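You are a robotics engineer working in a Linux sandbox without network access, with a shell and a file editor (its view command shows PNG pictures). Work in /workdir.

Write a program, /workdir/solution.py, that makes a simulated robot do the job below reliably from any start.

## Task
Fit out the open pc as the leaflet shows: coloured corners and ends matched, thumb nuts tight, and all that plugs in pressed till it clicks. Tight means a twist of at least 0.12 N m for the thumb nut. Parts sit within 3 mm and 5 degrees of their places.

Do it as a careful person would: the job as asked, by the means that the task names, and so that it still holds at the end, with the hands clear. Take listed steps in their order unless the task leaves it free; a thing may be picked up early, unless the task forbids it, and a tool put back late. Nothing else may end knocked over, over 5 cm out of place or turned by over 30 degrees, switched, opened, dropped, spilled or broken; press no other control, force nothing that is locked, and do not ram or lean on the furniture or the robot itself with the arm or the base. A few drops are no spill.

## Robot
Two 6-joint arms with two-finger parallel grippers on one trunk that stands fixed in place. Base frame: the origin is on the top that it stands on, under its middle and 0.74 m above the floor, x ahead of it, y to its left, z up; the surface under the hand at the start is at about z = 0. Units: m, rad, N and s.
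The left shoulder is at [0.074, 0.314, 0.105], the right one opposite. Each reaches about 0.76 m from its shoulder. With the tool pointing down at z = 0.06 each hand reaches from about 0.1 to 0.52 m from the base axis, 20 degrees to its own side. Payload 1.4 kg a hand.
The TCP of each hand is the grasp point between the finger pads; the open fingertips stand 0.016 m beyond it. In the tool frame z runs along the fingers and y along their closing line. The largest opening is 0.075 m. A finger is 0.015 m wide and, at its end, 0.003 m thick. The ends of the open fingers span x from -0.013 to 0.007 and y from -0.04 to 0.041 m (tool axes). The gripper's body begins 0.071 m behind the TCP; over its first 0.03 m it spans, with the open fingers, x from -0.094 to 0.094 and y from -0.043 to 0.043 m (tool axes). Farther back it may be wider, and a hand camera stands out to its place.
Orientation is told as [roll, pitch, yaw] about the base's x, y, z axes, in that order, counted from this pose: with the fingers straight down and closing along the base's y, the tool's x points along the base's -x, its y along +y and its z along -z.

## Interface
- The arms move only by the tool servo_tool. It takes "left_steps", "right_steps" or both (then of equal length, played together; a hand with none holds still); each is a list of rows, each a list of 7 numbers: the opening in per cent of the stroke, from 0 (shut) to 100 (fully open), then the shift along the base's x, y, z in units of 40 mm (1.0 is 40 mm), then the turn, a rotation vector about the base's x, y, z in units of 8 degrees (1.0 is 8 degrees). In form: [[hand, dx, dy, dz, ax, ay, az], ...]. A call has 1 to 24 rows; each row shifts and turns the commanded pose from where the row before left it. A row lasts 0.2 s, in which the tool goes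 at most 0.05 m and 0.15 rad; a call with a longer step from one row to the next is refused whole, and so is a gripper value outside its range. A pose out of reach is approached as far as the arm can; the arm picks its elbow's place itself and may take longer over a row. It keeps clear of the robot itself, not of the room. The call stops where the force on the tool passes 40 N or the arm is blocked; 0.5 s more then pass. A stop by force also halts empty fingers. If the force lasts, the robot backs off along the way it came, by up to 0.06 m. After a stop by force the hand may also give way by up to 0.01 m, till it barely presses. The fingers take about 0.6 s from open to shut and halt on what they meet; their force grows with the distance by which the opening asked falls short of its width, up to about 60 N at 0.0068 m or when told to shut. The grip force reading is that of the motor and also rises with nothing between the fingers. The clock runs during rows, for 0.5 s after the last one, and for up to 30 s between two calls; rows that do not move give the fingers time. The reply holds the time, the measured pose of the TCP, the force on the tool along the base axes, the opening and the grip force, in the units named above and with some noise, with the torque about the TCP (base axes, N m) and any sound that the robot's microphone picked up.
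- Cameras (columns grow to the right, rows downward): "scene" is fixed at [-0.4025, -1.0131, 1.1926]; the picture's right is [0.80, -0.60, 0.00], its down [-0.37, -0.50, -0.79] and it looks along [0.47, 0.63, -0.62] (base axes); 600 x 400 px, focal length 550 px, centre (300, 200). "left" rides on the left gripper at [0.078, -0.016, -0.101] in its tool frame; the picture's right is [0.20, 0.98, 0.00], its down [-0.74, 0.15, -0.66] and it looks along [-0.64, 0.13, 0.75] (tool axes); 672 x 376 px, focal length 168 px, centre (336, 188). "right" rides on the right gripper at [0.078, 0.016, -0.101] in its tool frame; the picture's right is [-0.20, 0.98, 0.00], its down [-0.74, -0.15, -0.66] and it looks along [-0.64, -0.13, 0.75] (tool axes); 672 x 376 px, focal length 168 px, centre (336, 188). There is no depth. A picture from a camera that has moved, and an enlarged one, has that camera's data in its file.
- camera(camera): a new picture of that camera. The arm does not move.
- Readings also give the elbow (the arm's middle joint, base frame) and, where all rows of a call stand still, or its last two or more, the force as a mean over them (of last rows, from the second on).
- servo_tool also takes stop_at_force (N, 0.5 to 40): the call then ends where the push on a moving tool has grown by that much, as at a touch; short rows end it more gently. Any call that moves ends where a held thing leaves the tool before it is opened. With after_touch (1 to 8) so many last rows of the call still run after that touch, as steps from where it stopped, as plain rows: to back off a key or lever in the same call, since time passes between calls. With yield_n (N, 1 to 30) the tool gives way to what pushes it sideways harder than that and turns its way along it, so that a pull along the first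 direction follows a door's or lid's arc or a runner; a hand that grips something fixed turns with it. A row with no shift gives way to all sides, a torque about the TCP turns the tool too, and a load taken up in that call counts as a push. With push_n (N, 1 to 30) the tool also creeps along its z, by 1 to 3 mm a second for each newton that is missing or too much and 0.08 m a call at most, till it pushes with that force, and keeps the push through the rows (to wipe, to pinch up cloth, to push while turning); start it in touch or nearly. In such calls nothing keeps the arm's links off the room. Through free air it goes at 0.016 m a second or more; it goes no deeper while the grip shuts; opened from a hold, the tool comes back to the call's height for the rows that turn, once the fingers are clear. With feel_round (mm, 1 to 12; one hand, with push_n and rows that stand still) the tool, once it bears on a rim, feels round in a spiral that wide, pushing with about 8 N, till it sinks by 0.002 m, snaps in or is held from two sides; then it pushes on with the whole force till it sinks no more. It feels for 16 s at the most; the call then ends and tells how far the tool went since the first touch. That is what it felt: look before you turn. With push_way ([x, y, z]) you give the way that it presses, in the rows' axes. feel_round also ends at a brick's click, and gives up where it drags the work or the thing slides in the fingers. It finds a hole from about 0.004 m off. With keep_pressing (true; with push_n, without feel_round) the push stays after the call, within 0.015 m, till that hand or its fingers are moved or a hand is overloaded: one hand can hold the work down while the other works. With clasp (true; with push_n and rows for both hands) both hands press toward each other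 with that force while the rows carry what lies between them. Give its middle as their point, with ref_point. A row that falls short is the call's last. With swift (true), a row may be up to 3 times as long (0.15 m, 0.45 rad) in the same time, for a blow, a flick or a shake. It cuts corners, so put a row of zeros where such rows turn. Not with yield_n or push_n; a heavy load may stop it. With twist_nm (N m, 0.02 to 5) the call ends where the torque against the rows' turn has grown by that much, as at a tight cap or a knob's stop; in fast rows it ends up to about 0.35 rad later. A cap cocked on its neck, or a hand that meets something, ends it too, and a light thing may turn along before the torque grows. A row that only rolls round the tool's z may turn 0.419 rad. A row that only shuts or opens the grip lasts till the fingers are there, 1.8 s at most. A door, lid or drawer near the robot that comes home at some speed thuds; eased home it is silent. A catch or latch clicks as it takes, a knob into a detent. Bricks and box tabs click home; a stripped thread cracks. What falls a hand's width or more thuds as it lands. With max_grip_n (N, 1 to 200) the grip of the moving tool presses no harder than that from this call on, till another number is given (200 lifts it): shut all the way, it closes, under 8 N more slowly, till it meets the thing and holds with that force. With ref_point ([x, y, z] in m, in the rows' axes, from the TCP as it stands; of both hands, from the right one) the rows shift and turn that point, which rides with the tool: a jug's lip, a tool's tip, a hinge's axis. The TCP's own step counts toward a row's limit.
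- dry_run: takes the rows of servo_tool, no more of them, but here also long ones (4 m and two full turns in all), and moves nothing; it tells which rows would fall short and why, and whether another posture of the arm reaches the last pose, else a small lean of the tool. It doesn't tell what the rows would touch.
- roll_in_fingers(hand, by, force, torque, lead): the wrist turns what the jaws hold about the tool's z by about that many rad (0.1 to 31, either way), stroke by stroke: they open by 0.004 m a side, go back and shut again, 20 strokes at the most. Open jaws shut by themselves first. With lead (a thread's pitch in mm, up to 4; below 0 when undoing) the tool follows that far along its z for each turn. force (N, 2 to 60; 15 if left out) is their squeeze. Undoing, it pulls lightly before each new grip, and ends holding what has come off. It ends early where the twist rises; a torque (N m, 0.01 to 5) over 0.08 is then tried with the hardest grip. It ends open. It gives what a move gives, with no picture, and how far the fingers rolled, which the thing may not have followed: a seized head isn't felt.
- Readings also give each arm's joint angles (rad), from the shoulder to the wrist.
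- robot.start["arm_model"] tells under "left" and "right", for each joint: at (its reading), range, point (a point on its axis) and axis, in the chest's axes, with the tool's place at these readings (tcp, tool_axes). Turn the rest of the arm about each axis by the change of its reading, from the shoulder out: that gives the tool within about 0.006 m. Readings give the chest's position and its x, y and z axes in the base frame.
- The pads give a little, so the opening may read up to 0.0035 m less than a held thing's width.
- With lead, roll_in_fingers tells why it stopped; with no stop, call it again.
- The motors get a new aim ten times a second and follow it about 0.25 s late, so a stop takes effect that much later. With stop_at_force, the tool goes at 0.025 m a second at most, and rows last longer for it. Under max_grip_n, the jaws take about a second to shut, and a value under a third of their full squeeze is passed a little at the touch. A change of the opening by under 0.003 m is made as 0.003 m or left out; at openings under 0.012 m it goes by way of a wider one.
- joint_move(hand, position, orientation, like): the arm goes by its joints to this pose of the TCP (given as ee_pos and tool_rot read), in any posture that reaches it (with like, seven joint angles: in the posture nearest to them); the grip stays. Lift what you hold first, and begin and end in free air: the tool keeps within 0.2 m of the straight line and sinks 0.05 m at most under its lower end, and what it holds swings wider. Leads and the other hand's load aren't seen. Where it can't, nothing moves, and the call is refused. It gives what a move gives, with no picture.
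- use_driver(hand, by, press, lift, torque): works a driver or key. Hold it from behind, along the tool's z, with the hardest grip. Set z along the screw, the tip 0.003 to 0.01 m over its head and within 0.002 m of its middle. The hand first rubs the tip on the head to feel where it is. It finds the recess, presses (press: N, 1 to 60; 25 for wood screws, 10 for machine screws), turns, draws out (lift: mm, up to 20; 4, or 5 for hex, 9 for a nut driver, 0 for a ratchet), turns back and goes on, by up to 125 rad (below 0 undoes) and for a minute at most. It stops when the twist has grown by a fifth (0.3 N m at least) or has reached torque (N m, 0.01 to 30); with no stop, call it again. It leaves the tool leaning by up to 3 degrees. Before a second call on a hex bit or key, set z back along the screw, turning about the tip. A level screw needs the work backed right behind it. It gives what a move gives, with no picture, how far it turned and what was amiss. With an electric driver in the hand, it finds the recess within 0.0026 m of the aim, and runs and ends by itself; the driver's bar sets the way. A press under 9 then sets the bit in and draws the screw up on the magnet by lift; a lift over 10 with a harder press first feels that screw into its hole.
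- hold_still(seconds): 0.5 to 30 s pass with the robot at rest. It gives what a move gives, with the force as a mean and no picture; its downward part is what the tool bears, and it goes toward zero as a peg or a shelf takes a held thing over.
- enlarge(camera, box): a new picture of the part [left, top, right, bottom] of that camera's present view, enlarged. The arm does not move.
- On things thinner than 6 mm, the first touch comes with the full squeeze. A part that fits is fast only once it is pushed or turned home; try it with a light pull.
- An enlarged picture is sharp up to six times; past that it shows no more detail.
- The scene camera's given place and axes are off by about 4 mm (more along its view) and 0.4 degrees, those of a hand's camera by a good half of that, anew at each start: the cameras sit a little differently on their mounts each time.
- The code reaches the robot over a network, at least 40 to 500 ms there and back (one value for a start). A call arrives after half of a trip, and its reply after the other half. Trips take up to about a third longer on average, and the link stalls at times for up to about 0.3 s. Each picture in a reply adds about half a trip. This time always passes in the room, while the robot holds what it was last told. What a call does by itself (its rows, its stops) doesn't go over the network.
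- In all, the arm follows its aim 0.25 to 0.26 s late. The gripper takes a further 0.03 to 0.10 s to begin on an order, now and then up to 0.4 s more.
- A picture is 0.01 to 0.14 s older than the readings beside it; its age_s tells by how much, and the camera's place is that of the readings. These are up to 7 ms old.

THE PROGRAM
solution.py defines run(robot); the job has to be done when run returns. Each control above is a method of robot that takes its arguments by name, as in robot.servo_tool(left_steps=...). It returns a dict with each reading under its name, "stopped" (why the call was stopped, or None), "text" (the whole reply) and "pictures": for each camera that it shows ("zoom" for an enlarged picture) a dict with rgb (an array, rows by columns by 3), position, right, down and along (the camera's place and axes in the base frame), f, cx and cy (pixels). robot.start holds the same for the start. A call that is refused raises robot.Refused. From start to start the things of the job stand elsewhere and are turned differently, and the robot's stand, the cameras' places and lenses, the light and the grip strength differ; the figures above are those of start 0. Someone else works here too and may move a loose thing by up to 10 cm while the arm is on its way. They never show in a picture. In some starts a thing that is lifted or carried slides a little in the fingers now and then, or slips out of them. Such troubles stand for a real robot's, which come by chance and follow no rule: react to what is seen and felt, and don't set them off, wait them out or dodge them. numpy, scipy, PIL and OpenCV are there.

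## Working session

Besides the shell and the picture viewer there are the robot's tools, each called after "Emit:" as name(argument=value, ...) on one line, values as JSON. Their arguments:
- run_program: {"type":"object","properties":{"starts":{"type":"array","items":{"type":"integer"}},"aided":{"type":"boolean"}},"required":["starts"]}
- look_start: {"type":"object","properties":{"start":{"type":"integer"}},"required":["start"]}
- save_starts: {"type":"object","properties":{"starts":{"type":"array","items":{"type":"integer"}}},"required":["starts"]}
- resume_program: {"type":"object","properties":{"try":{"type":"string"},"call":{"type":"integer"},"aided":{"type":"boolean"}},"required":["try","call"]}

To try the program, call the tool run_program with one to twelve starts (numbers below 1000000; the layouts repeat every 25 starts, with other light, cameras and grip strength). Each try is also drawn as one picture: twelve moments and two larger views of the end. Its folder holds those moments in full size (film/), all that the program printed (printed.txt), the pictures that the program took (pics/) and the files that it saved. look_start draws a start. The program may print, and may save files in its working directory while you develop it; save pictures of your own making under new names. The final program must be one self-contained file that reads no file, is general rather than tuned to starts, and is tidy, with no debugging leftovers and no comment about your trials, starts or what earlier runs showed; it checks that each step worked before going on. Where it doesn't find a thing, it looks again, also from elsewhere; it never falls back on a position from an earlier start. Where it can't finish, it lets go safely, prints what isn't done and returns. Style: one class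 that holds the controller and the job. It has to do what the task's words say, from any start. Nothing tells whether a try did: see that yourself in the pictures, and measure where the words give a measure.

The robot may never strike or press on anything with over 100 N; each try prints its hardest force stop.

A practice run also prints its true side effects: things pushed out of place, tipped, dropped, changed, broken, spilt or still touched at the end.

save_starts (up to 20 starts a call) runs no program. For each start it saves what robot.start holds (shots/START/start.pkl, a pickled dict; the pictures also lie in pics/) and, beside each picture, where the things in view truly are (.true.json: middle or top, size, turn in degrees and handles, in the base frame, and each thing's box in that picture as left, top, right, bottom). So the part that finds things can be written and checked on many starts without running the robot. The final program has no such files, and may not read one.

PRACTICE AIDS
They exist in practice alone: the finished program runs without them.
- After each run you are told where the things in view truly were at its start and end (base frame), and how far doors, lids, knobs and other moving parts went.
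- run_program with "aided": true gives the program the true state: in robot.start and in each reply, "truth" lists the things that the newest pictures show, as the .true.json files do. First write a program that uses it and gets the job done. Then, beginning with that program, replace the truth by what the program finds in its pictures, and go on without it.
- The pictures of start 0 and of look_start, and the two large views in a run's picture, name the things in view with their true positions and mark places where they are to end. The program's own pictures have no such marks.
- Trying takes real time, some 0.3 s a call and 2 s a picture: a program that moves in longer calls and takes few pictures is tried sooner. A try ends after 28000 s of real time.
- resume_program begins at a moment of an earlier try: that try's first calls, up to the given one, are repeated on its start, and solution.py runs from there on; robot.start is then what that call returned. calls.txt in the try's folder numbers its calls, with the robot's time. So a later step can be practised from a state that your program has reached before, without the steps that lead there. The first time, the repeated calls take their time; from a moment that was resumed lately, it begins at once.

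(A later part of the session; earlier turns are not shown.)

```bash
cd /workdir; cat src/f_plan.py src/l_look.py src/k_work.py
```

```text
# ---------------------------------------------------------------- planning

HOVER = 0.04
BACK = pose(position=[0, 0, -HOVER])
PECKS = np.array([(0, 0), (0, 0), (1.3, 0), (-1.3, 0), (0, 1.3), (0, -1.3), (2, 2), (-2, -2), (2, -2), (-2, 2)]) * MM
PITCH = 0.8 * MM
TIGHT = 0.17    # N m
THIN = 2.5 * MM    # a grip up to this width can't be told from an empty one by the opening
REGRIP = 4    # what a change of grip costs a plan
SETBACKS = 12    # borne in one step before it is given up


def cheapest(costs):
    """The indices of the finite costs, the lowest first."""
    return np.argsort(costs)[:np.isfinite(costs).sum()]


def grip_of(load):
    return as_grips([(inverse(load.pose), load.width, 0)])


def holding(load, frame, height):
    """The tool's pose at which a held part is this high over a pose."""
    return shifted(frame, height * UP) @ inverse(load.pose)


def varied(grips, costs, count):
    """The indices of cheap grips of which no two are much alike."""
    return thin_out(grips.pose[:len(costs)], costs, [PAD, [0, 0, -0.06], [-0.05, 0, -0.03]], count, 0.016)


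def passing_costs(first, second):
    """What it costs to pass a part from each of the first grips to each of the second."""
    room = room_between(first, second)
    return np.where(room > 2 * MM, REGRIP + 6 * MM / np.maximum(room, MM), np.inf)


@functools.lru_cache(2)
def meeting_poses(side):
    """Tool poses, spread at random, that an arm reaches with ease in the air between the two arms."""
    random = np.random.default_rng(1)
    tools = pose(Rotation.from_quat(random.normal(size=(40000, 4))).as_matrix(),
                 random.uniform([0.17, -0.12, 0.1], [0.42, 0.12, 0.32], (40000, 3)))
    return tools[leeway(unchain(side, tools)) > 0.15][:4000]

    # ------------------------------------------------------------ looking closely

    def look_over(self, arm, shape, frame, spare):
        return self.look_at(arm, apply(frame, shape.bulk[0].points), spare)

    def post_witness(self, arm, shape, frame):
        """Brings the other hand to where its camera sees a shape from the side; gives a list of the hands that see it."""
        other, links = self.other(arm), self.links(arm, arm.joints)
        points = apply(frame, shape.skin[::len(shape.skin) // 20 + 1])
        middle = points.mean(0)
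        joints = self.viewpoints(other, np.tile(middle, (6000, 1)), (0.18, 0.55), 0.35 if middle[Z] < 0.1 else -0.2)[:400]
        sights = (self.links(other, joints).tool @ other.mount)[:, :3, 3] - middle
        lines = points + np.geomspace(0.008, 0.16, 8)[:, None, None, None] * unit(sights)[:, None]
        free = (room_over(self.levels, lines) >= 0) & (room_along(*links.points[2:4], lines) > 0.04)
        free &= room_beside(hand_solids(arm.side, round(arm.width, 3)), apply(inverse(links.tool), lines)) > 0
        parallax = length(np.cross(unit(sights), unit((links.tool @ arm.mount)[:3, 3] - middle)))
        worth = free.all(0).mean(1) * parallax * (0.7 + np.abs(unit(sights) @ links.tool[:3, Y]))
        options = joints[np.argsort(-worth / np.maximum(length(sights), 0.28))[:80]]
        for goal in options[self.room_for(other, options) > 0.04][:4] if len(options) else []:
            waypoints = self.route(other, goal)
            if waypoints:
                self.glide(other, waypoints, rest=3)
                return [arm, other]
        trace('NO WITNESS', len(joints))  #dbg
        return [arm]

    def inspect(self, arm, part):
        """Tells from close by where a resting part is; gives its pose as this hand sees it, or None where it lies far off."""
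        kind, before = part.kind, part.pose
        view, = self.prepare([self.look_over(arm, part.shape, part.pose, 0.02)], [part])
        others = self.scene([part])
        best = weigh([view], kind, before, others)
        rivals = [weigh([view], kind, bedded(kind, frame), others) for frame in mistakable(kind, before)]
        if best.merit < 0.3:
            near = lambda points: length(points - apply(before, part.shape.middle)) < 0.04
            rivals.append(detect([view], kind, near, self.present([part]), self.random) or best)
        best = max([best] + [seen for seen in rivals if seen.merit > 1.07 * best.merit], key=lambda seen: seen.merit)
        trace('inspect', kind.name, 'found %.2f look %.2f' % (best.found, best.look), steps(before, best.pose), 'at', best.pose[:3, 3] / MM, 'rivals', ' '.join('%.2f' % (r.merit / (best.merit + 1e-6)) for r in rivals))  #dbg
        shot([view], part.shape, best.pose, others, 'inspect')  #dbg
        frame = aligned(kind, bedded(kind, best.pose), before)
        moved = length(apply(frame, part.shape.skin) - apply(before, part.shape.skin)).max()
        if best.merit < (0.13 if moved < 0.02 else 0.2):
            self.lose(part, "is not where it was", doubted=True)
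        part.pose, part.merit = frame, best.merit
        if moved < 5 * MM:
            return shifted(part.pose, (apply(best.pose, part.shape.middle) - apply(part.pose, part.shape.middle)))
        return None

    def lose(self, part, why, doubted=False):
        """Strikes off a part's pose, so that it will be looked for, lying any way up."""
        part.last, part.pose, part.seat = apply(part.pose, part.shape.middle), None, None
        part.kind, part.misses = tumbled(part.kind), 0
        part.doubted += [part.last] * doubted
        raise Trouble(f"the {part.kind.name} {why}")

    def miss_load(self, arm):
        load, arm.load = arm.load, None
        load.part.pose = self.tool(arm) @ load.pose
        self.lose(load.part, "slipped out of the fingers")

    def feel_load(self, arm):
        """Checks that the part is still between the fingers; gives its pose."""
        if arm.load.width > THIN and arm.width < 0.6 * MM:
            self.miss_load(arm)
        arm.load.part.pose = self.tool(arm) @ arm.load.pose
        return arm.load.part.pose

    def fit_load(self, arm, views, others):
        """Tells from these views, its own hand's first, how a part sits in the fingers; gives how well it shows."""
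        load, tool = arm.load, views[0].tool
        spread = about(pose(position=-PAD) @ load.pose, doubt([1, 3, 1], [2, 0.8, 2])) / (1 if len(views) > 1 else 6)
        seen = home_in(views, load.part.shape, tool @ load.pose, spread, others, self.random, 0.9, 4, 1.25 if load.sure else 1.1)
        trace('load', load.part.kind.name, 'views %d found %.2f width %.1f' % (len(views), seen.found, arm.width / MM), steps(pose(position=PAD), aligned(load.part.kind, inverse(tool) @ seen.pose, load.pose) @ inverse(load.pose) @ pose(position=PAD)))  #dbg
        shot(views, load.part.shape, seen.pose, others, 'load')  #dbg
        if seen.found > 0.2:
            load.pose = aligned(load.part.kind, inverse(tool) @ seen.pose, load.pose)
            load.sure |= len(views) > 1
        return seen.found

    def check_load(self, arm, witness=False):
        """Looks how the part sits in the fingers, in free air; gives how well it shows."""
        shape, frame = arm.load.part.shape, self.feel_load(arm)
        hands = self.post_witness(arm, shape, frame) if witness else [arm]
        views = [self.look_over(arm, shape, self.feel_load(arm), 0.015)]
        for other in hands[1:]:
            fingers, tool = fingers_shape(round(arm.width, 4)), views[0].tool
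            side = self.look_at(other, np.r_[apply(frame, shape.skin), apply(tool, fingers.skin)], 0.01)
            holder = side.own.pop(1)
            if register(side, fingers, tool, apply(tool, PAD), [(shape, frame)], self.random) > 0.2:
                side.own.append(holder)
                views.append(side)
        return self.fit_load(arm, views, [])

    def show_load(self, arm):
        """Holds the part up between the arms for a look from both."""
        options = self.solve(arm, meeting_poses(arm.side)[:600])
        options = options[np.argsort(length(options - arm.joints))[:100]]
        self.travel(arm, options[np.minimum(self.room_for(arm, options), 0.06).argmax()])
        self.check_load(arm, witness=True)
        arm.load.sure = True

    def move_pc(self, frame):
        """Enters that the PC now stands at this pose, with all that is fitted in it."""
        trace('PC MOVED', steps(self.pc.pose, level(frame)))  #dbg
        shift = level(frame) @ inverse(self.pc.pose)
        for thing in [self.pc] + [thing for thing in self.things if thing.seat is not None]:
            thing.pose = shift @ thing.pose
        self.chart()

    def seat_views(self, hands, part, place):
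        """Pictures of a part and its place in the PC from these hands, each laid onto what the part is fitted to."""
        base = next((t for t in self.things if t.kind and t.kind.name == part.kind.base), self.pc)
        points = np.r_[apply(part.pose, part.shape.skin), apply(self.pc.pose @ place, np.c_[0.05 * np.array(SIGNS), np.zeros(4)])]
        views = []
        for hand in hands:
            view, middle = self.look_at(hand, points, 0.008), apply(self.pc.pose, place[:3, 3])
            others, eye = self.scene([base, part]) + [(part.shape, part.pose)], view.pose
            found = register(view, base.shape, base.pose, middle, others, self.random)
            shot([view], base.shape, base.pose, others, 'base')  #dbg
            drift = eye @ inverse(view.pose)
            if found > 0.2 and not views and length((apply(drift, middle) - middle)[:2]) > 4 * MM:
                before = self.pc.pose
                self.move_pc(drift @ before)
                move_view(view, self.pc.pose @ inverse(before))
            if found > 0.2:
                views.append(view)
            elif not views:
                self.pc.astray = True
                raise Trouble(f"the seat of the {part.kind.name} could not be made out")
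        return views

    def as_read(self, view, place):
        """A place in the PC as the readings of the arm that took this view have it."""
        return self.links(view.arm, view.joints).tool @ inverse(view.tool) @ self.pc.pose @ place

    def sight_seat(self, hands, place):
        """Looks at the held part over its place; gives that as the first hand's readings have it."""
        arm = hands[0]
        self.feel_load(arm)
        views = self.seat_views(hands, arm.load.part, place)
        self.fit_load(arm, views, self.scene())
        return self.as_read(views[0], place)

    def check_seated(self, hands, part, place):
        """Looks at a part that was let go in its place; tells by how much it stands too high."""
        views = self.seat_views(hands, part, place)
        others, shape, frame = self.scene([part]), part.shape, self.pc.pose @ place
        seen = home_in(views, shape, part.pose, about(pose(position=-shape.middle), doubt(1.5, 1.5)), others, self.random, 0.4, 4, 1.2)
        part.pose = aligned(part.kind, seen.pose, frame)
        off = gap(frame, part.pose)
        trace('seated', part.kind.name, 'views %d found %.2f' % (len(views), seen.found), steps(frame, part.pose))  #dbg
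        shot(views, shape, part.pose, others, 'seated')  #dbg
        if seen.found < 0.15:
            self.lose(part, "is not to be seen in its seat")
        if length(off[3:5]) > 3.5 * MM or length(off[:2]) > part.kind.slant or off[5] > part.kind.proud + 2.2 * MM:
            part.kind, part.seat = tumbled(part.kind), None
            raise Trouble(f"the {part.kind.name} does not sit well")
        return off[5]

    # ------------------------------------------------------------ moving finely

    def ease(self, arm, joints, rest=3):
        """A short smooth move of the command to these joint angles."""
        start = unchain(arm.side, arm.aim)
        step = gap(arm.aim, chain(arm.side, joints).tool)
        count = 4 + int(max(length(step[:3]) / 0.06, length(step[3:]) / 0.02))
        shares = (1 - np.cos(np.arange(1, count + 1) * math.pi / count)) / 2
        return self.send(arm, chain(arm.side, start + shares[:, None] * (joints - start)).tool, rest)

    def learn(self, arm, tool):
        """Learns by how much the joints trail on their way to this pose; gives what is left to go."""
        arm.trim = np.clip(arm.trim + 0.8 * (self.solve(arm, tool) - arm.joints - arm.play), -0.1, 0.1)
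        here = self.tool(arm)
        trace('   step z %.1f left' % (here[2, 3] / MM), (tool - here)[:3, 3] / MM, 'rot', gap(here, tool)[:3] / DEG, 'F', arm.force, 'lead', (unchain(arm.side, arm.aim) - arm.joints) * 1e3, level=2)  #dbg
        return Record(shift=(tool - here)[:3, 3], turn=length(gap(here, tool)[:3]))

    def step_to(self, arm, tool):
        self.unhindered(arm, self.ease(arm, self.solve(arm, tool) + arm.trim))
        return self.learn(arm, tool)

    def strain(self, arm, way):
        """The force with which the hand pushes this way, beyond what friction may take."""
        here = self.tool(arm)
        slope = (self.solve(arm, shifted(here, MM * way)) - self.solve(arm, here)) / MM
        led = (STIFFNESS * (unchain(arm.side, arm.aim) - arm.joints)) @ slope - FRICTION @ np.abs(slope)
        return min(led, -arm.force @ way - 1.5)

    def relax(self, arm):
        """Takes the push off the hand and leaves it where it is."""
        arm.trim = np.zeros(6)
        self.ease(arm, arm.joints, 2)

    def steer(self, arm, tool, within, weights=1):
        """Brings the tool to this pose in free air."""
        for _ in range(7):
            left = self.step_to(arm, tool)
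            if length(left.shift * weights) < within and left.turn < 12 * within:
                break

    def creep(self, arm, tool, stride):
        """Goes straight to this pose step by step; gives how far short of it something stopped the hand."""
        start = self.tool(arm)[:3, 3]
        way, distance = unit(tool[:3, 3] - start), length(tool[:3, 3] - start)
        left, stalls = distance, 0
        for _ in range(int(distance / stride) + 10):
            before = left
            self.step_to(arm, shifted(tool, -way * max(left - stride, 0)))
            left, strain = (tool[:3, 3] - self.tool(arm)[:3, 3]) @ way, self.strain(arm, way)
            stalls = (stalls + 1 + (strain > 4)) * (before - left < 0.4 * stride and strain > 1)
            if left < 0.6 * MM or stalls > 1:
                break
        return left

    def stir(self, arm):
        """Bears down lightly and pushes round in a widening circle, so that what rests on a rim may find its way in."""
        joints, turns = arm.joints, np.linspace(0, 1, 18)
        forces = spin(Z, 5 * math.pi * turns)[..., X] * np.interp(turns, [0, 0.1, 0.9, 1], [0, 3, 6, 0])[:, None] - 5 * UP
        aims = joints + np.array([deflection(arm.side, joints, force) for force in forces])
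        self.unhindered(arm, self.send(arm, np.r_[self.paced(arm, aims[:1]), chain(arm.side, aims[1:]).tool], 1))

    def press(self, arm, most, aside, clicks):
        """Presses the held part down ever harder, and with a force aside, till more clicks are heard or the force is at its most."""
        joints = arm.joints
        lean = lambda force: self.ease(arm, joints + deflection(arm.side, joints, force), 2)
        for force in (8, 16, 22, 27, 31, 35, 38, 41, 44, 47, 50):
            halted = lean(aside - force * UP)["halt"]
            trace('   press', force, 'moved', (self.tool(arm) - self.links(arm, joints).tool)[:3, 3] / MM, 'F', arm.force, level=1.5)  #dbg
            if halted or self.clicks > clicks or arm.force[Z] > most or force > 1.4 * most:
                break
        trace('pressed', force, 'F', arm.force, 'click' if self.clicks > clicks else 'silent')  #dbg
        if force > 8:
            lean(-3 * UP)
        self.relax(arm)

    def withdraw(self, arm, shift, rest=0):
        """Moves the hand straight by this shift, as far as the arm reaches."""
        joints = self.solve(arm, shifted(self.tool(arm), np.linspace(0, 1, 9)[1:, None] * shift))
        trim = FRICTION / STIFFNESS * np.tanh((joints[-1] - arm.joints) / 0.02)
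        if arm.load:
            trim += deflection(arm.side, arm.joints, 1.5 * UP)
        joints = joints[np.minimum.accumulate(self.reach(arm, joints + trim) > 0.005)]
        if len(joints) and length(shift) > MM:
            arm.trim = trim
            self.glide(arm, joints + trim, 0.3, rest)

    def go_near(self, arm, tool):
        """Brings the tool to this pose by a clear way, at last from above, and lets it settle there."""
        self.attempt = arm, self.solve(arm, tool)
        if np.abs(self.solve(arm, tool) - arm.joints).max() > 0.12:
            above = shifted(tool, self.headroom(arm, tool))
            self.travel(arm, self.solve(arm, above))
            if above[Z, 3] > tool[Z, 3]:
                self.steer(arm, above, 4 * MM, [1, 1, 0.3])
        self.steer(arm, tool, 3 * MM)
```

```bash
cd /workdir; cat src/m_hand.py
```

```text
    # ------------------------------------------------------------ handling the parts

    def grasp(self, arm, part, grip):
        """Shuts the fingers and checks that the part is between them."""
        opening = arm.opening
        for _ in range(3):
            self.grip(arm, 0)
            if arm.width < grip.width:
                break
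        trace('closed width %.1f for %.1f' % (arm.width / MM, grip.width / MM), level=1 if abs(arm.width - grip.width + MM) > MM else 2)  #dbg
        widest = max(grip.width, grip.opening - 2 * SLACK) + (4.5 * MM if grip.width > 0.02 else 2.5 * MM)
        if not max(grip.width - 5.5 * MM, 0.6 * MM if grip.width > THIN else -MM) < arm.width < widest:
            self.grip(arm, opening)
            self.miss(part, "was missed by the fingers")
        arm.load = Record(part=part, pose=inverse(grip.pose), width=grip.width, sure=False)

    def miss(self, part, why):
        """Gives up a try at a part; after two of them it is looked for anew."""
        part.misses += 1
        if part.misses > 1 and not any(arm.load for arm in self.arms):
            self.lose(part, why, doubted=True)
        raise Trouble(f"the {part.kind.name} {why}")

    def release(self, arm):
        load, arm.load = arm.load, None
        load.part.pose = self.tool(arm) @ load.pose
        self.grip(arm, max(load.width, arm.width) + 2 * SLACK)

    def way_in(self, arm, part, tool):
        """The shift back from a grip on a part along which the open hand comes to it most freely."""
        upward = unit(UP - tool[:3, Y] * tool[Z, Y])
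        ways = unit(np.array([upward, upward - tool[:3, Z], -tool[:3, Z]]))
        shifts = ways[:, None] * np.linspace(0.25, 1, 7)[:, None] * HOVER
        tools = shifted(tool, shifts.reshape(-1, 3))
        joints = self.solve(arm, tools)
        room = np.minimum(self.room(arm, joints, arm.opening),
                          room_to_hand(apply(inverse(tools) @ part.pose, part.kind.skin), arm.opening).min(1))
        reached = np.minimum.accumulate(self.reach(arm, joints).reshape(3, -1) > 0.015, 1)
        worth = np.minimum(np.minimum.accumulate(room.reshape(3, -1), 1), 3.5 * MM) + 0.1 * shifts[..., Z]
        return shifts.reshape(-1, 3)[np.where(reached, worth, -1).argmax()]

    def take(self, arm, part, grip):
        """Picks a part up, unless a close look shows it to lie otherwise."""
        self.chart()
        self.park(self.other(arm))
        self.grip(arm, grip.opening)
        self.chart(part)
        back = self.way_in(arm, part, part.pose @ grip.approach)
        self.chart()
        self.go_near(arm, shifted(part.pose @ grip.approach, back))
        lay = self.inspect(arm, part)
        if lay is None:
            return
        self.chart(part)
        tool = lay @ grip.approach
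        self.steer(arm, shifted(tool, 0.75 * back), 1.5 * MM)
        tips = apply(part.pose @ grip.approach, fingertips(arm.opening))
        low = apply(part.pose, part.kind.skin)[:, Z].max() < tips[:, Z].min() + 0.014
        beyond = 4 * MM * (low and room_over(self.levels, tips, 9).min() < 4 * MM)
        if self.creep(arm, shifted(tool, -beyond * unit(back)), 8 * MM) > 3.5 * MM + beyond:
            self.miss(part, "could not be got at")
        if beyond:
            self.relax(arm)
        self.grasp(arm, part, grip)
        self.withdraw(arm, HOVER * UP, 3)
        if arm.width > grip.width + 1.5 * MM:
            arm.load.pose = inverse(grip.approach)
        found = self.check_load(arm)
        if grip.width <= THIN:
            view = self.look_over(arm, part.shape, lay, 0.02)
            if fit([view], part.shape, lay, doubt(1, 2), self.scene()).found > found:
                self.creep(arm, tool, 8 * MM)
                self.release(arm)
                self.miss(part, "did not come up")
        part.misses = 0

    def shove(self, arm, part, tool, shift):
        """Sets the shut fingertips down in this pose and slides a part along with them, unless it lies otherwise."""
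        self.chart()
        self.park(self.other(arm))
        self.grip(arm, 0)
        before = part.pose
        self.go_near(arm, shifted(tool, 0.5 * HOVER * UP))
        lay = self.inspect(arm, part)
        if lay is None:
            return
        tool = shifted(tool, apply(lay, part.shape.middle) - apply(before, part.shape.middle))
        if self.creep(arm, shifted(tool, -7 * MM * UP), 5 * MM) > 11 * MM:
            self.miss(part, "could not be got at")
        start = self.tool(arm)
        joints = self.solve(arm, shifted(start, np.linspace(0, 1, 9)[:, None] * shift))
        leads = FRICTION / STIFFNESS * np.tanh(np.gradient(joints, axis=0) / 0.003)
        leads += deflection(arm.side, joints, 2 * unit(shift) - 4 * UP)
        try:
            self.glide(arm, joints + leads, 0.15)
        finally:
            trace('shoved', (self.tool(arm) - start)[:3, 3] / MM, 'of', shift / MM, 'F', arm.force)  #dbg
            part.pose = shifted(part.pose, (self.tool(arm) - start)[:3, 3] * [1, 1, 0])
        self.relax(arm)
        self.withdraw(arm, 1.5 * HOVER * UP, 3)
        self.inspect(arm, part)

    def set_down(self, arm, frame):
        """Stands the held part on the table."""
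        self.chart()
        self.park(self.other(arm))
        self.go_near(arm, shifted(frame @ inverse(arm.load.pose), 0.5 * HOVER * UP))
        self.check_load(arm)
        if self.creep(arm, shifted(frame @ inverse(arm.load.pose), -4 * MM * UP), 5 * MM) > 11 * MM:
            raise Trouble(f"something lies where the {arm.load.part.kind.name} was to be set down")
        self.relax(arm)
        self.release(arm)
        self.withdraw(arm, HOVER * UP)

    def put_down(self, arm):
        """Lays the held part on the table, on a side of its own if the grip allows."""
        load, part = arm.load, arm.load.part
        self.chart()
        part.kind = tumbled(part.kind)
        hanging = spin(Y, np.array([-30, 0, 30]) * DEG) @ DOWNWARD @ load.pose[:3, :3]
        turns = spin(Z, np.arange(8)[:, None] * 45 * DEG) @ np.r_[part.kind.rests, hanging]
        points = apply(pose(turns.reshape(-1, 3, 3)), part.shape.skin)
        feet = np.c_[points.mean(1)[:, :2], points[..., Z].min(1)]
        spots = self.free_spots(length(part.shape.high - part.shape.low) / 2, 5, least=-1)
        frames = pose(turns.reshape(-1, 3, 3), spots[:, None] - feet).reshape(-1, 4, 4)
        shaky = 10 * (np.arange(turns.shape[1]) >= len(part.kind.rests)) + 60 * np.ptp(points[:turns.shape[1], :, Z], axis=1)
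        costs = self.rate_picks(arm, part.kind, frames, grip_of(load)).reshape(-1, len(shaky)) + shaky
        if np.isinf(costs.min()):
            raise Trouble(f"there is no place to put the {part.kind.name} down")
        self.set_down(arm, frames[costs.argmin()])

    def hand_over(self, giver, joints, grip):
        """Passes the held part to the other hand."""
        taker, part = self.other(giver), giver.load.part
        self.chart()
        self.park(taker)
        self.grip(taker, grip.opening)
        self.go_near(giver, self.links(giver, joints).tool)
        before = giver.load.pose
        self.check_load(giver, witness=True)
        if length(apply(giver.load.pose @ grip.pose, PAD) - apply(before @ grip.pose, PAD)) > 6 * MM:
            return
        frame = self.feel_load(giver)
        self.attempt = taker, self.solve(taker, frame @ grip.pose @ BACK)
        self.travel(*self.attempt)
        self.steer(taker, frame @ grip.pose @ BACK, 3 * MM)
        for back in (0.6, 0):
            self.feel_load(giver)
            view = self.look_over(taker, part.shape, frame, 0.02)
            spread = about(pose(position=-part.shape.middle), doubt(0.6, 3 if back else 1.5))
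            seen = home_in([view], part.shape, frame, spread, [], self.random, 0.3)
            trace('offer found %.2f' % seen.found, steps(frame, seen.pose))  #dbg
            shot([view], part.shape, seen.pose, [], 'offer')  #dbg
            frame = seen.pose if seen.found > 0.2 else frame
            if self.creep(taker, frame @ grip.pose @ pose(position=[0, 0, -back * HOVER]), 8 * MM) > 3 * MM:
                raise Trouble(f"the {taker.name} hand could not get at the {part.kind.name}")
        self.grasp(taker, part, grip)
        self.release(giver)
        self.withdraw(giver, -HOVER * self.tool(giver)[:3, Z])
        self.glide(giver, self.route(giver, self.parking(giver)) or [giver.joints])
        self.check_load(taker)

    def insert(self, arm, seat):
        """Brings the held part over its seat and fits it, unless a look shows that its grip won't do."""
        load, part, kind = arm.load, arm.load.part, arm.load.part.kind
        self.chart()
        self.park(self.other(arm))
        costs = lambda: self.rate_seats(arm, kind, self.seat_poses(kind, seat), grip_of(load))[:, 0]
        turn = costs().argmin()
        place = pose(position=seat) @ kind.turns[turn]
        self.go_near(arm, holding(load, self.pc.pose @ place, kind.entry + 0.012))
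        hands = self.post_witness(arm, part.shape, shifted(self.pc.pose @ place, kind.entry * UP))
        if len(hands) == 1 and not load.sure:
            return self.show_load(arm)
        seen = self.sight_seat(hands, place)
        if np.isinf(costs()[turn]):
            return
        self.steer(arm, holding(load, seen, kind.entry + 0.007), 1.5 * MM)
        clicks = self.clicks
        seen = self.push_home(hands, place)
        self.release(arm)
        part.pose = self.pc.pose @ place @ inverse(seen) @ part.pose
        self.withdraw(arm, 0.7 * HOVER * UP, 3)
        if kind.clicks and self.clicks <= clicks:
            self.lose(part, "came out again")
        height = 0 if kind.clicks else self.check_seated(hands, part, place)
        part.seat, part.pose = seat, shifted(self.pc.pose @ place, (height if kind.proud else 0) * UP)

    def push_home(self, hands, place):
        """Feels the held part into its place and presses it; gives the place as the hand's readings have it."""
        arm, clicks = hands[0], self.clicks
        load, kind = arm.load, arm.load.part.kind
        seen, pecks, strays = self.sight_seat(hands, place), list(PECKS), 0
        aim = lambda: shifted(seen, seen[:3, :2] @ pecks[0])
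        height = lambda: apply(inverse(seen) @ self.tool(arm) @ load.pose, load.part.shape.foot)[:, Z].max()
        deep = kind.entry > 0.01
        while pecks:
            self.steer(arm, holding(load, aim(), kind.entry + 0.003), 0.5 * MM, [1, 1, 0.25])
            self.creep(arm, holding(load, aim(), -3 * MM), 3 * MM)
            trace('touch', steps(seen, self.tool(arm) @ load.pose), 'F', arm.force, 'click' if self.clicks > clicks else '')  #dbg
            if deep and 0.5 * (kind.entry + kind.proud) < height() < kind.entry + 2.5 * MM:
                self.stir(arm)
                self.creep(arm, holding(load, aim(), -3 * MM), 3 * MM)
                trace('stirred', steps(seen, self.tool(arm) @ load.pose), 'F', arm.force, 'click' if self.clicks > clicks else '')  #dbg
            if self.clicks > clicks:
                self.relax(arm)
                return seen
            if not deep or height() > 0.4 * (kind.entry + kind.proud):
                seen = self.sight_seat(hands, place)
            rise, miss = height(), (aim() - self.tool(arm) @ load.pose)[:3, 3] * [1, 1, 0]
            trace('  seen', steps(seen, self.tool(arm) @ load.pose), 'height %.1f' % (rise / MM), 'peck', pecks[0] / MM)  #dbg
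            on_aim = length(miss) < (0.8 + 0.25 * strays) * MM
            shallow = not deep and rise < kind.entry + 2.5 * MM and (kind.clicks or strays or len(pecks) < len(PECKS))
            if rise < 0.65 * kind.entry + 0.2 * kind.proud or (on_aim and shallow):
                self.press(arm, kind.force, 3 * miss / max(length(miss), 0.8 * MM), clicks)
                if self.clicks > clicks or not kind.clicks:
                    return seen
                on_aim = True
            else:
                self.relax(arm)
            pecks, strays = (pecks[1:], 0) if on_aim or strays > 2 else (pecks, strays + 1)
            self.withdraw(arm, (kind.entry + 4 * MM - min(rise, kind.entry)) * UP, 2)
            if on_aim:
                seen = self.sight_seat(hands, place)
        raise Trouble(f"the {kind.name} does not go home")

    # ------------------------------------------------------------ the thumb nuts

    def plan_strokes(self, nut):
        """The arm that can turn a nut farthest in one grip, and the tool's poses on that stroke in the nut's axes."""
        self.chart(nut)
        turns = pose(spin(Z, np.arange(0, -360, -10) * DEG), [0, 0, 0.0295])
        best = Record(worth=0)
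        for arm, tilt in itertools.product(self.arms, range(0, 41, 8)):
            grips = turns @ pose(spin(Y, -tilt * DEG) @ DOWNWARD) @ pose(position=[0, 0, -TIP])
            costs = self.rate(arm, self.pc.pose @ pose(position=nut.seat) @ grips, np.full(36, 0.016), np.full(36, 0.033), 0.02)
            order = np.roll(np.arange(36), -costs.argmax())
            run = max(np.split(order, np.nonzero(np.isinf(costs[order]))[0]), key=len)[1:]
            run = run[max(len(run) - 18, 0) // 2:][:18]
            worth = (len(run) - 1) * (1 - tilt / 55) - costs[run].mean() if len(run) > 3 else 0
            if worth > best.worth:
                best = Record(worth=worth, arm=arm, grips=grips[run])
        if best.worth == 0:
            raise Trouble("no way was found to turn the thumb nut")
        trace('strokes', best.arm.name, 'tilt %.0f' % (math.acos(-best.grips[0][Z, Z]) / DEG), 'run', len(best.grips))  #dbg
        return best.arm, best.grips

    def stroke(self, arm, tools, twist):
        """Grips a nut, turns it through these poses and goes back open; gives the angle and whether the twist stopped it."""
        start, joints = self.tool(arm), self.solve(arm, tools)
        if length((tools[0] - start)[:3, 3] * [1, 1, 0.7]) > 2.5 * MM:
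            self.steer(arm, tools[0], 1.5 * MM, [1, 1, 0.6])
        leads = np.linspace(1, 1.5, len(joints))[:, None] * deflection(arm.side, joints, -2.5 * UP)
        leads[-1] = 0
        arm.opening = 0
        reply = self.send(arm, np.r_[[arm.aim], self.paced(arm, (joints + leads)[1:])], twist_nm=twist)
        tight, width, end = "torque" in str(reply["halt"]), arm.width, self.tool(arm)
        reached = length(gap(tools, end)[:, :3]).argmin()
        trace('stroke %.0f' % (length(gap(start, end)[:3]) / DEG), 'w %.1f tq' % (width / MM), arm.torque[2] * 1e3, 'F', arm.force, (start - tools[0])[:3, 3] / MM, (end - tools[reached])[:3, 3] / MM, 'tight' if tight else reply['halt'] or '', level=1.5)  #dbg
        if not tight:
            self.unhindered(arm, reply)
        if abs(width - 0.0155) > 3 * MM:
            raise Trouble("the fingers missed the thumb nut")
        arm.opening = 0.033
        back = self.solve(arm, shifted(tools[reached::-1], np.minimum(np.arange(reached, -1, -1), 2)[:, None] * MM * UP))
        self.unhindered(arm, self.send(arm, np.r_[[arm.aim], self.paced(arm, back + arm.trim)], 1))
        if reached > 2:
            self.learn(arm, tools[0])
        return length(gap(start, end)[:3]), tight

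    def tighten(self, nut):
        """Screws a nut down on its stud; tells whether it is tight."""
        arm, grips = self.plan_strokes(nut)
        place = pose(position=nut.seat)
        left = max(gap(self.pc.pose @ place, nut.pose)[5], 0)
        self.chart()
        self.park(self.other(arm))
        self.grip(arm, 0.033)
        self.go_near(arm, shifted(self.pc.pose @ place @ grips[0], (left + 0.018) * UP))
        seen = self.as_read(self.seat_views([arm], nut, place)[0], place)
        tools = lambda: shifted(seen, max(left, 0) * UP) @ grips
        stops = 0
        try:
            if self.creep(arm, tools()[0], 8 * MM) > 4 * MM:
                raise Trouble("the fingers met something over the thumb nut")
            while stops < 2 and left > -3 * MM:
                angle, tight = self.stroke(arm, tools(), TIGHT if left > -MM else 0.8 * TIGHT)
                left -= PITCH * max(angle, 0.5) / (2 * math.pi)
                stops = stops + 1 if tight else 0
        finally:
            self.grip(arm, 0.033)
        trace('tightened: left %.1f stops %d' % (left / MM, stops))  #dbg
        self.withdraw(arm, 0.7 * HOVER * UP)
        nut.pose = shifted(self.pc.pose @ place, max(left, 0) * UP)
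        hands = self.post_witness(arm, nut.shape, nut.pose)
        height = self.check_seated(hands, nut, place)
        nut.pose = shifted(self.pc.pose @ place, max(height, 0) * UP)
        return height < 1.8 * MM and stops == 2
```

```bash
cd /workdir; cat src/n_job.py src/i_find.py
```

```text
    # ------------------------------------------------------------ the steps of the leaflet

    def recover(self):
        """Eases both hands off whatever they touch and takes them clear."""
        self.chart()
        for arm in sorted(self.arms, key=lambda arm: bool(arm.load)):
            try:
                self.relax(arm)
                if not arm.load and arm.width < MM:
                    self.grip(arm, 2 * SLACK)
                tool = self.tool(arm)
                room = lambda tools: self.room_for(arm, self.solve(arm, tools))
                if room(tool[None])[0] < 0.02:
                    ways = HOVER * np.array([UP, -tool[:3, Z]])
                    self.withdraw(arm, ways[(room(shifted(tool, ways / 3)) + room(shifted(tool, ways))).argmax()])
                self.anchor(arm)
                if not arm.load:
                    self.park(arm)
            except (Trouble, self.robot.Refused) as trouble:
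                print(f"While clearing the hands, {trouble}.")

    def persist(self, step, *arguments):
        """Repeats a step till it tells that it is done, and clears the hands after each setback."""
        self.setbacks = []
        for _ in range(6 * SETBACKS):
            try:
                if step(*arguments):
                    return
            except (Trouble, self.robot.Refused) as trouble:
                print(f"Trying again: {trouble}.")
                save(self, 'trouble')  #dbg
                self.recover()
                self.setbacks.append(self.attempt)
                if len(self.setbacks) > SETBACKS:
                    raise Trouble(trouble) from None
        raise Trouble("it does not get on")

    def advance(self, kind, seat):
        """Does the next thing that brings a part of this kind into this seat; tells whether it is home."""
        if self.pc.astray:
            self.look_for_pc()
        parts = [thing for thing in self.things if thing.kind and thing.kind.name == kind.name]
        for part in parts:
            if part.seat is not None and np.array_equal(part.seat, seat):
                return not kind.proud or self.tighten(part)
        for part in parts:
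            if part.pose is None and (part.last is not None or all(p.pose is None or p.seat is not None for p in parts)):
                self.look_for(part)
        holder = next((arm for arm in self.arms if arm.load), None)
        if holder:
            self.feel_load(holder)
            plan = self.plan(holder.load.part, seat)
            plan.then() if plan.cost < np.inf else self.put_down(holder)
            return False
        loose = [part for part in parts if part.seat is None and part.pose is not None]
        if not loose:
            raise Trouble(f"no {kind.name} was found")
        strayed = [part for part in loose if self.in_pc(apply(part.pose, part.shape.middle)[None])[0]]
        part, plan = min(((part, self.plan(part, seat)) for part in strayed or loose), key=lambda pair: pair[1].cost)
        low = np.ptp(apply(part.pose, part.shape.skin)[:, Z]) < 0.03 or plan.cost == np.inf
        aside = self.plan_shove(part) if low and plan.cost > 3 * REGRIP else plan
        if aside.cost + REGRIP < plan.cost:
            self.shove(aside.arm, part, aside.tool, aside.shift)
        elif plan.cost < np.inf:
            self.take(plan.arm, part, plan.grip)
        else:
            self.lose(part, "lies where no grip was found for it", doubted=True)
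        return False

    def let_go(self):
        """Puts what is held down on the table, gently, and takes both hands away."""
        for arm in self.arms * 3:
            try:
                if arm.load:
                    self.put_down(arm)
            except (Trouble, self.robot.Refused) as trouble:
                print(f"While letting go, {trouble}.")
                self.recover()
                self.setbacks.append(self.attempt)
        self.recover()

    def get_ready(self):
        """Finds the PC, learns the arms' errors on it and takes stock of the table."""
        views = [view for arm in self.arms for view in self.sweep(arm, (0.6, -0.1, -0.8))]
        self.pc.pose = self.find_pc(views)
        self.calibrate()
        self.take_stock(views)
        return True

    def work(self):
        """Does the job in the leaflet's order."""
        steps = [(kind, seat) for kind in self.kinds for seat in kind.seats]
        try:
            self.wake()
            self.persist(self.get_ready)
            while steps:
                self.persist(self.advance, *steps[0])
                steps.pop(0)
            print("The PC is fitted out.")
        except (Trouble, self.robot.Refused) as trouble:
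            print(f"Stopped: {trouble}. Not fitted: {', '.join(kind.name for kind, _ in steps)}.")
        self.let_go()


def run(robot):
    Assembler(robot).work()

    # ------------------------------------------------------------ finding the things

    def workable(self, points):
        """Which of these points lie on the work area around the PC and within an arm's reach."""
        x, y, _ = np.moveaxis(apply(inverse(self.pc.pose), points), -1, 0)
        return ((points[..., X] > 0) & (points[..., X] < 0.69) & (np.abs(y) < 0.52)
                & (np.hypot(points[..., X] - 0.06, np.abs(points[..., Y]) - 0.3) < 0.66))

    def in_pc(self, points):
        return (np.abs(apply(inverse(self.pc.pose), points)[:, :2]) < self.pc.shape.high[:2]).all(1)

    def work_area(self, spacing, covered=False):
        """Places on the table of the work area that nothing known covers, or else on top of what does."""
        places = np.array([(x, y, 0) for x in np.arange(0.01, 0.7, spacing) for y in np.arange(-0.9, 0.95, spacing)])
        places = places[self.workable(places)]
        places[:, Z] = np.maximum(-room_over(relief(self.scene(), self.fixtures), places), 0)
        return places[places[:, Z] < (0.06 if covered else 3 * MM)]

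    def prepare(self, views, without=()):
        """Gives each view a sketch in which the known things are entered."""
        for view in views:
            view.sketch = sketch(view)
            cover(view.sketch, view.own + self.scene(without) + [(fixtures_shape(), np.eye(4))])
        return views

    def find_leaflets(self, views):
        """Finds the leaflet behind the PC and its neighbour."""
        shape = leaflet_shape()
        for beside in (0, -0.665):
            guess = self.pc.pose @ pose(position=[0.17, beside, 0])
            foot = apply(guess, [[x, y, 1.7 * x] for x in (0, 0.04) for y in np.linspace(-0.25 - beside / 2, 0.25, 5)])
            best = sorted(views, key=lambda view: -shown(view, foot))[:8]
            seen = max((fit(best, shape, guess @ pose(position=[x, y, 0]), doubt([0.2, 0.5, 1.2], [7, 9, 0.3]),
                            self.scene(), 3, 60) for x in np.linspace(-0.03, 0.03, 4) for y in np.linspace(-0.04, 0.04, 5)),
                       key=lambda result: result.found)
            self.things.append(Record(kind=None, shape=shape, seat=None,
                                      pose=seen.pose if seen.found > 0.25 else guess @ pose(position=[-0.035, 0, 0])))

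    def take_stock(self, first_views):
        """Looks over the work area and enters the parts, their holders and whatever else stands there."""
        for view in first_views:
            view.tool = self.links(view.arm, view.joints).tool
            view.pose, view.own[0] = view.tool @ view.arm.mount, (view.own[0][0], view.tool)
        views = self.survey(self.work_area(0.03), 12) + first_views
        keep_views(self, views, None)  #dbg
        return self.read_stock(views)

    def read_stock(self, views):
        self.things = []
        self.find_leaflets(views)
        self.prepare(views)
        wanted = [kind for kind in self.kinds for _ in kind.seats]
        wanted.sort(key=lambda kind: (SEARCH_ORDER.index(kind.marks[0]), -length(kind.shape.high - kind.shape.low)))
        sought = [Record(kind=kind, shape=kind.shape, pose=None, merit=0, last=None, doubted=[], misses=0, seat=None)
                  for kind in holder_kinds() + wanted]
        self.things += sought
        for sure in (0.01, 0.22):
            for thing in (thing for thing in sought if thing.merit < sure):
                self.spot(views, thing, self.workable)
                for view in views if thing.merit else []:
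                    cover(view.sketch, [(thing.shape, thing.pose)])
            for holder in self.holders():
                self.settle_holder(views, holder)
        self.map_clutter(views, self.workable)
        return views

    def holders(self):
        return [thing for thing in self.present() if thing.kind and not len(thing.kind.seats)]

    def settle_holder(self, views, holder):
        """Lets the parts that wait in a holder tell which way round it lies."""
        told = [level(part.pose @ inverse(home)) for part in self.present() if part.kind for home in homes_of(holder, part)]
        frames = np.array([holder.pose] + told)
        corners = apply(frames, [holder.shape.low, holder.shape.high])
        votes = (length(corners[:, None] - corners).max(-1) < 0.015).sum(1)
        seen = weigh(views, holder.kind, frames[votes.argmax()], self.scene([holder]))
        holder.pose = bedded(holder.kind, seen.pose)

    def spot(self, views, thing, allowed):
        """Enters where the views show a thing that is missing, if they show it better than any before."""
        possible = lambda points: allowed(points) & (~self.in_pc(points) | (thing.kind.leans > 1))
        homes = [holder.pose @ home for holder in self.holders() for home in homes_of(holder, thing)]
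        seen = detect(views, thing.kind, possible, self.present([thing]), self.random, homes, thing.doubted)
        if seen and seen.merit > thing.merit:
            thing.pose, thing.merit = seen.pose, seen.merit

    def look_for(self, part):
        """Looks for a part that is missing: near its last place, then at what is unknown, and then all over."""
        around = lambda radius: lambda points: self.workable(points) & (length((points - part.last)[..., :2]) < radius)
        unknown = relief([], self.ground - self.fixtures)
        cluttered = lambda points: self.workable(points) & (room_over(unknown, points * [1, 1, 0] + 3 * MM * UP) < 0)
        stages = [(around(0.12), 4), (around(0.25), 6)] * (part.last is not None) + [(cluttered, 6), (self.workable, 12)]
        views, best, part.merit = [], None, 0
        for thing in self.present() if part.last is not None else []:
            if thing.kind and len(thing.kind.seats) and thing.seat is None and thing.merit < 0.22:
                thing.pose = None if around(0.05)(apply(thing.pose, thing.shape.middle)) else thing.pose
        for where, stops in stages:
            part.pose = None
            self.chart()
            places = self.work_area(0.015 if where is cluttered else 0.03, part.kind.leans > 1)
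            if where(places).any():
                views += self.prepare(self.survey(places[where(places)], stops))
                keep_views(self, views, part)  #dbg
                self.spot(views, part, self.workable if where is cluttered else where)
            best = part.pose = best if part.pose is None else part.pose
            trace('look_for', part.kind.name, stops, *([part.pose[:3, 3] / MM, 'up', part.pose[Z, :3], 'merit %.2f' % part.merit] if part.merit else ['nothing']))  #dbg
            if part.merit > 0.22:
                break
        if part.pose is not None:
            shot(sorted(views, key=lambda v: -shown(v, apply(part.pose, part.shape.skin)))[:2], part.shape, part.pose, self.scene([part]), 'found')  #dbg
            for view in views:
                cover(view.sketch, [(part.shape, part.pose)])
            middle = apply(part.pose, part.shape.middle)
            self.map_clutter(views, lambda points: self.workable(points) & (length((points - middle)[..., :2]) < 0.12))
        part.kind = part.kind if part.pose is not None else tumbled(part.kind)

    def look_for_pc(self):
        """Finds the PC anew after it was not seen at its place."""
        corners = np.array([(x, y, 0.03) for x in np.linspace(-0.15, 0.15, 7) for y in np.linspace(-0.2, 0.2, 9)])
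        views = self.survey(apply(self.pc.pose, corners), 3)
        self.move_pc(self.find_pc(views, self.pc.pose))
        self.pc.astray = False

    def map_clutter(self, views, seen):
        """Raises the ground outside the work area, and at the places seen where unknown things stand."""
        cells = np.stack(np.meshgrid(*[np.arange(0, n, 2) for n in MAP_SIZE], indexing="ij"), -1)
        places = np.dstack([MAP_LOW + (cells + 1) * CELL, 0 * cells[..., 0]])
        heights = np.where(self.workable(places) | (np.abs(places[..., Y]) < 0.25), self.clutter * ~seen(places), 0.09)
        free = seen(places) & (room_over(relief(self.scene(), self.fixtures), places + 6 * MM * UP, 9) > 8 * MM)
        heights[free] = clutter([view.sketch for view in views], places[free])
        heights = cv2.morphologyEx(np.float32(heights), cv2.MORPH_OPEN, np.ones((2, 2)))
        self.clutter = cv2.morphologyEx(heights, cv2.MORPH_CLOSE, np.ones((3, 3)))
        self.ground = np.maximum(self.fixtures, np.kron(self.clutter, np.ones((2, 2), np.float32)))
        self.chart()
```

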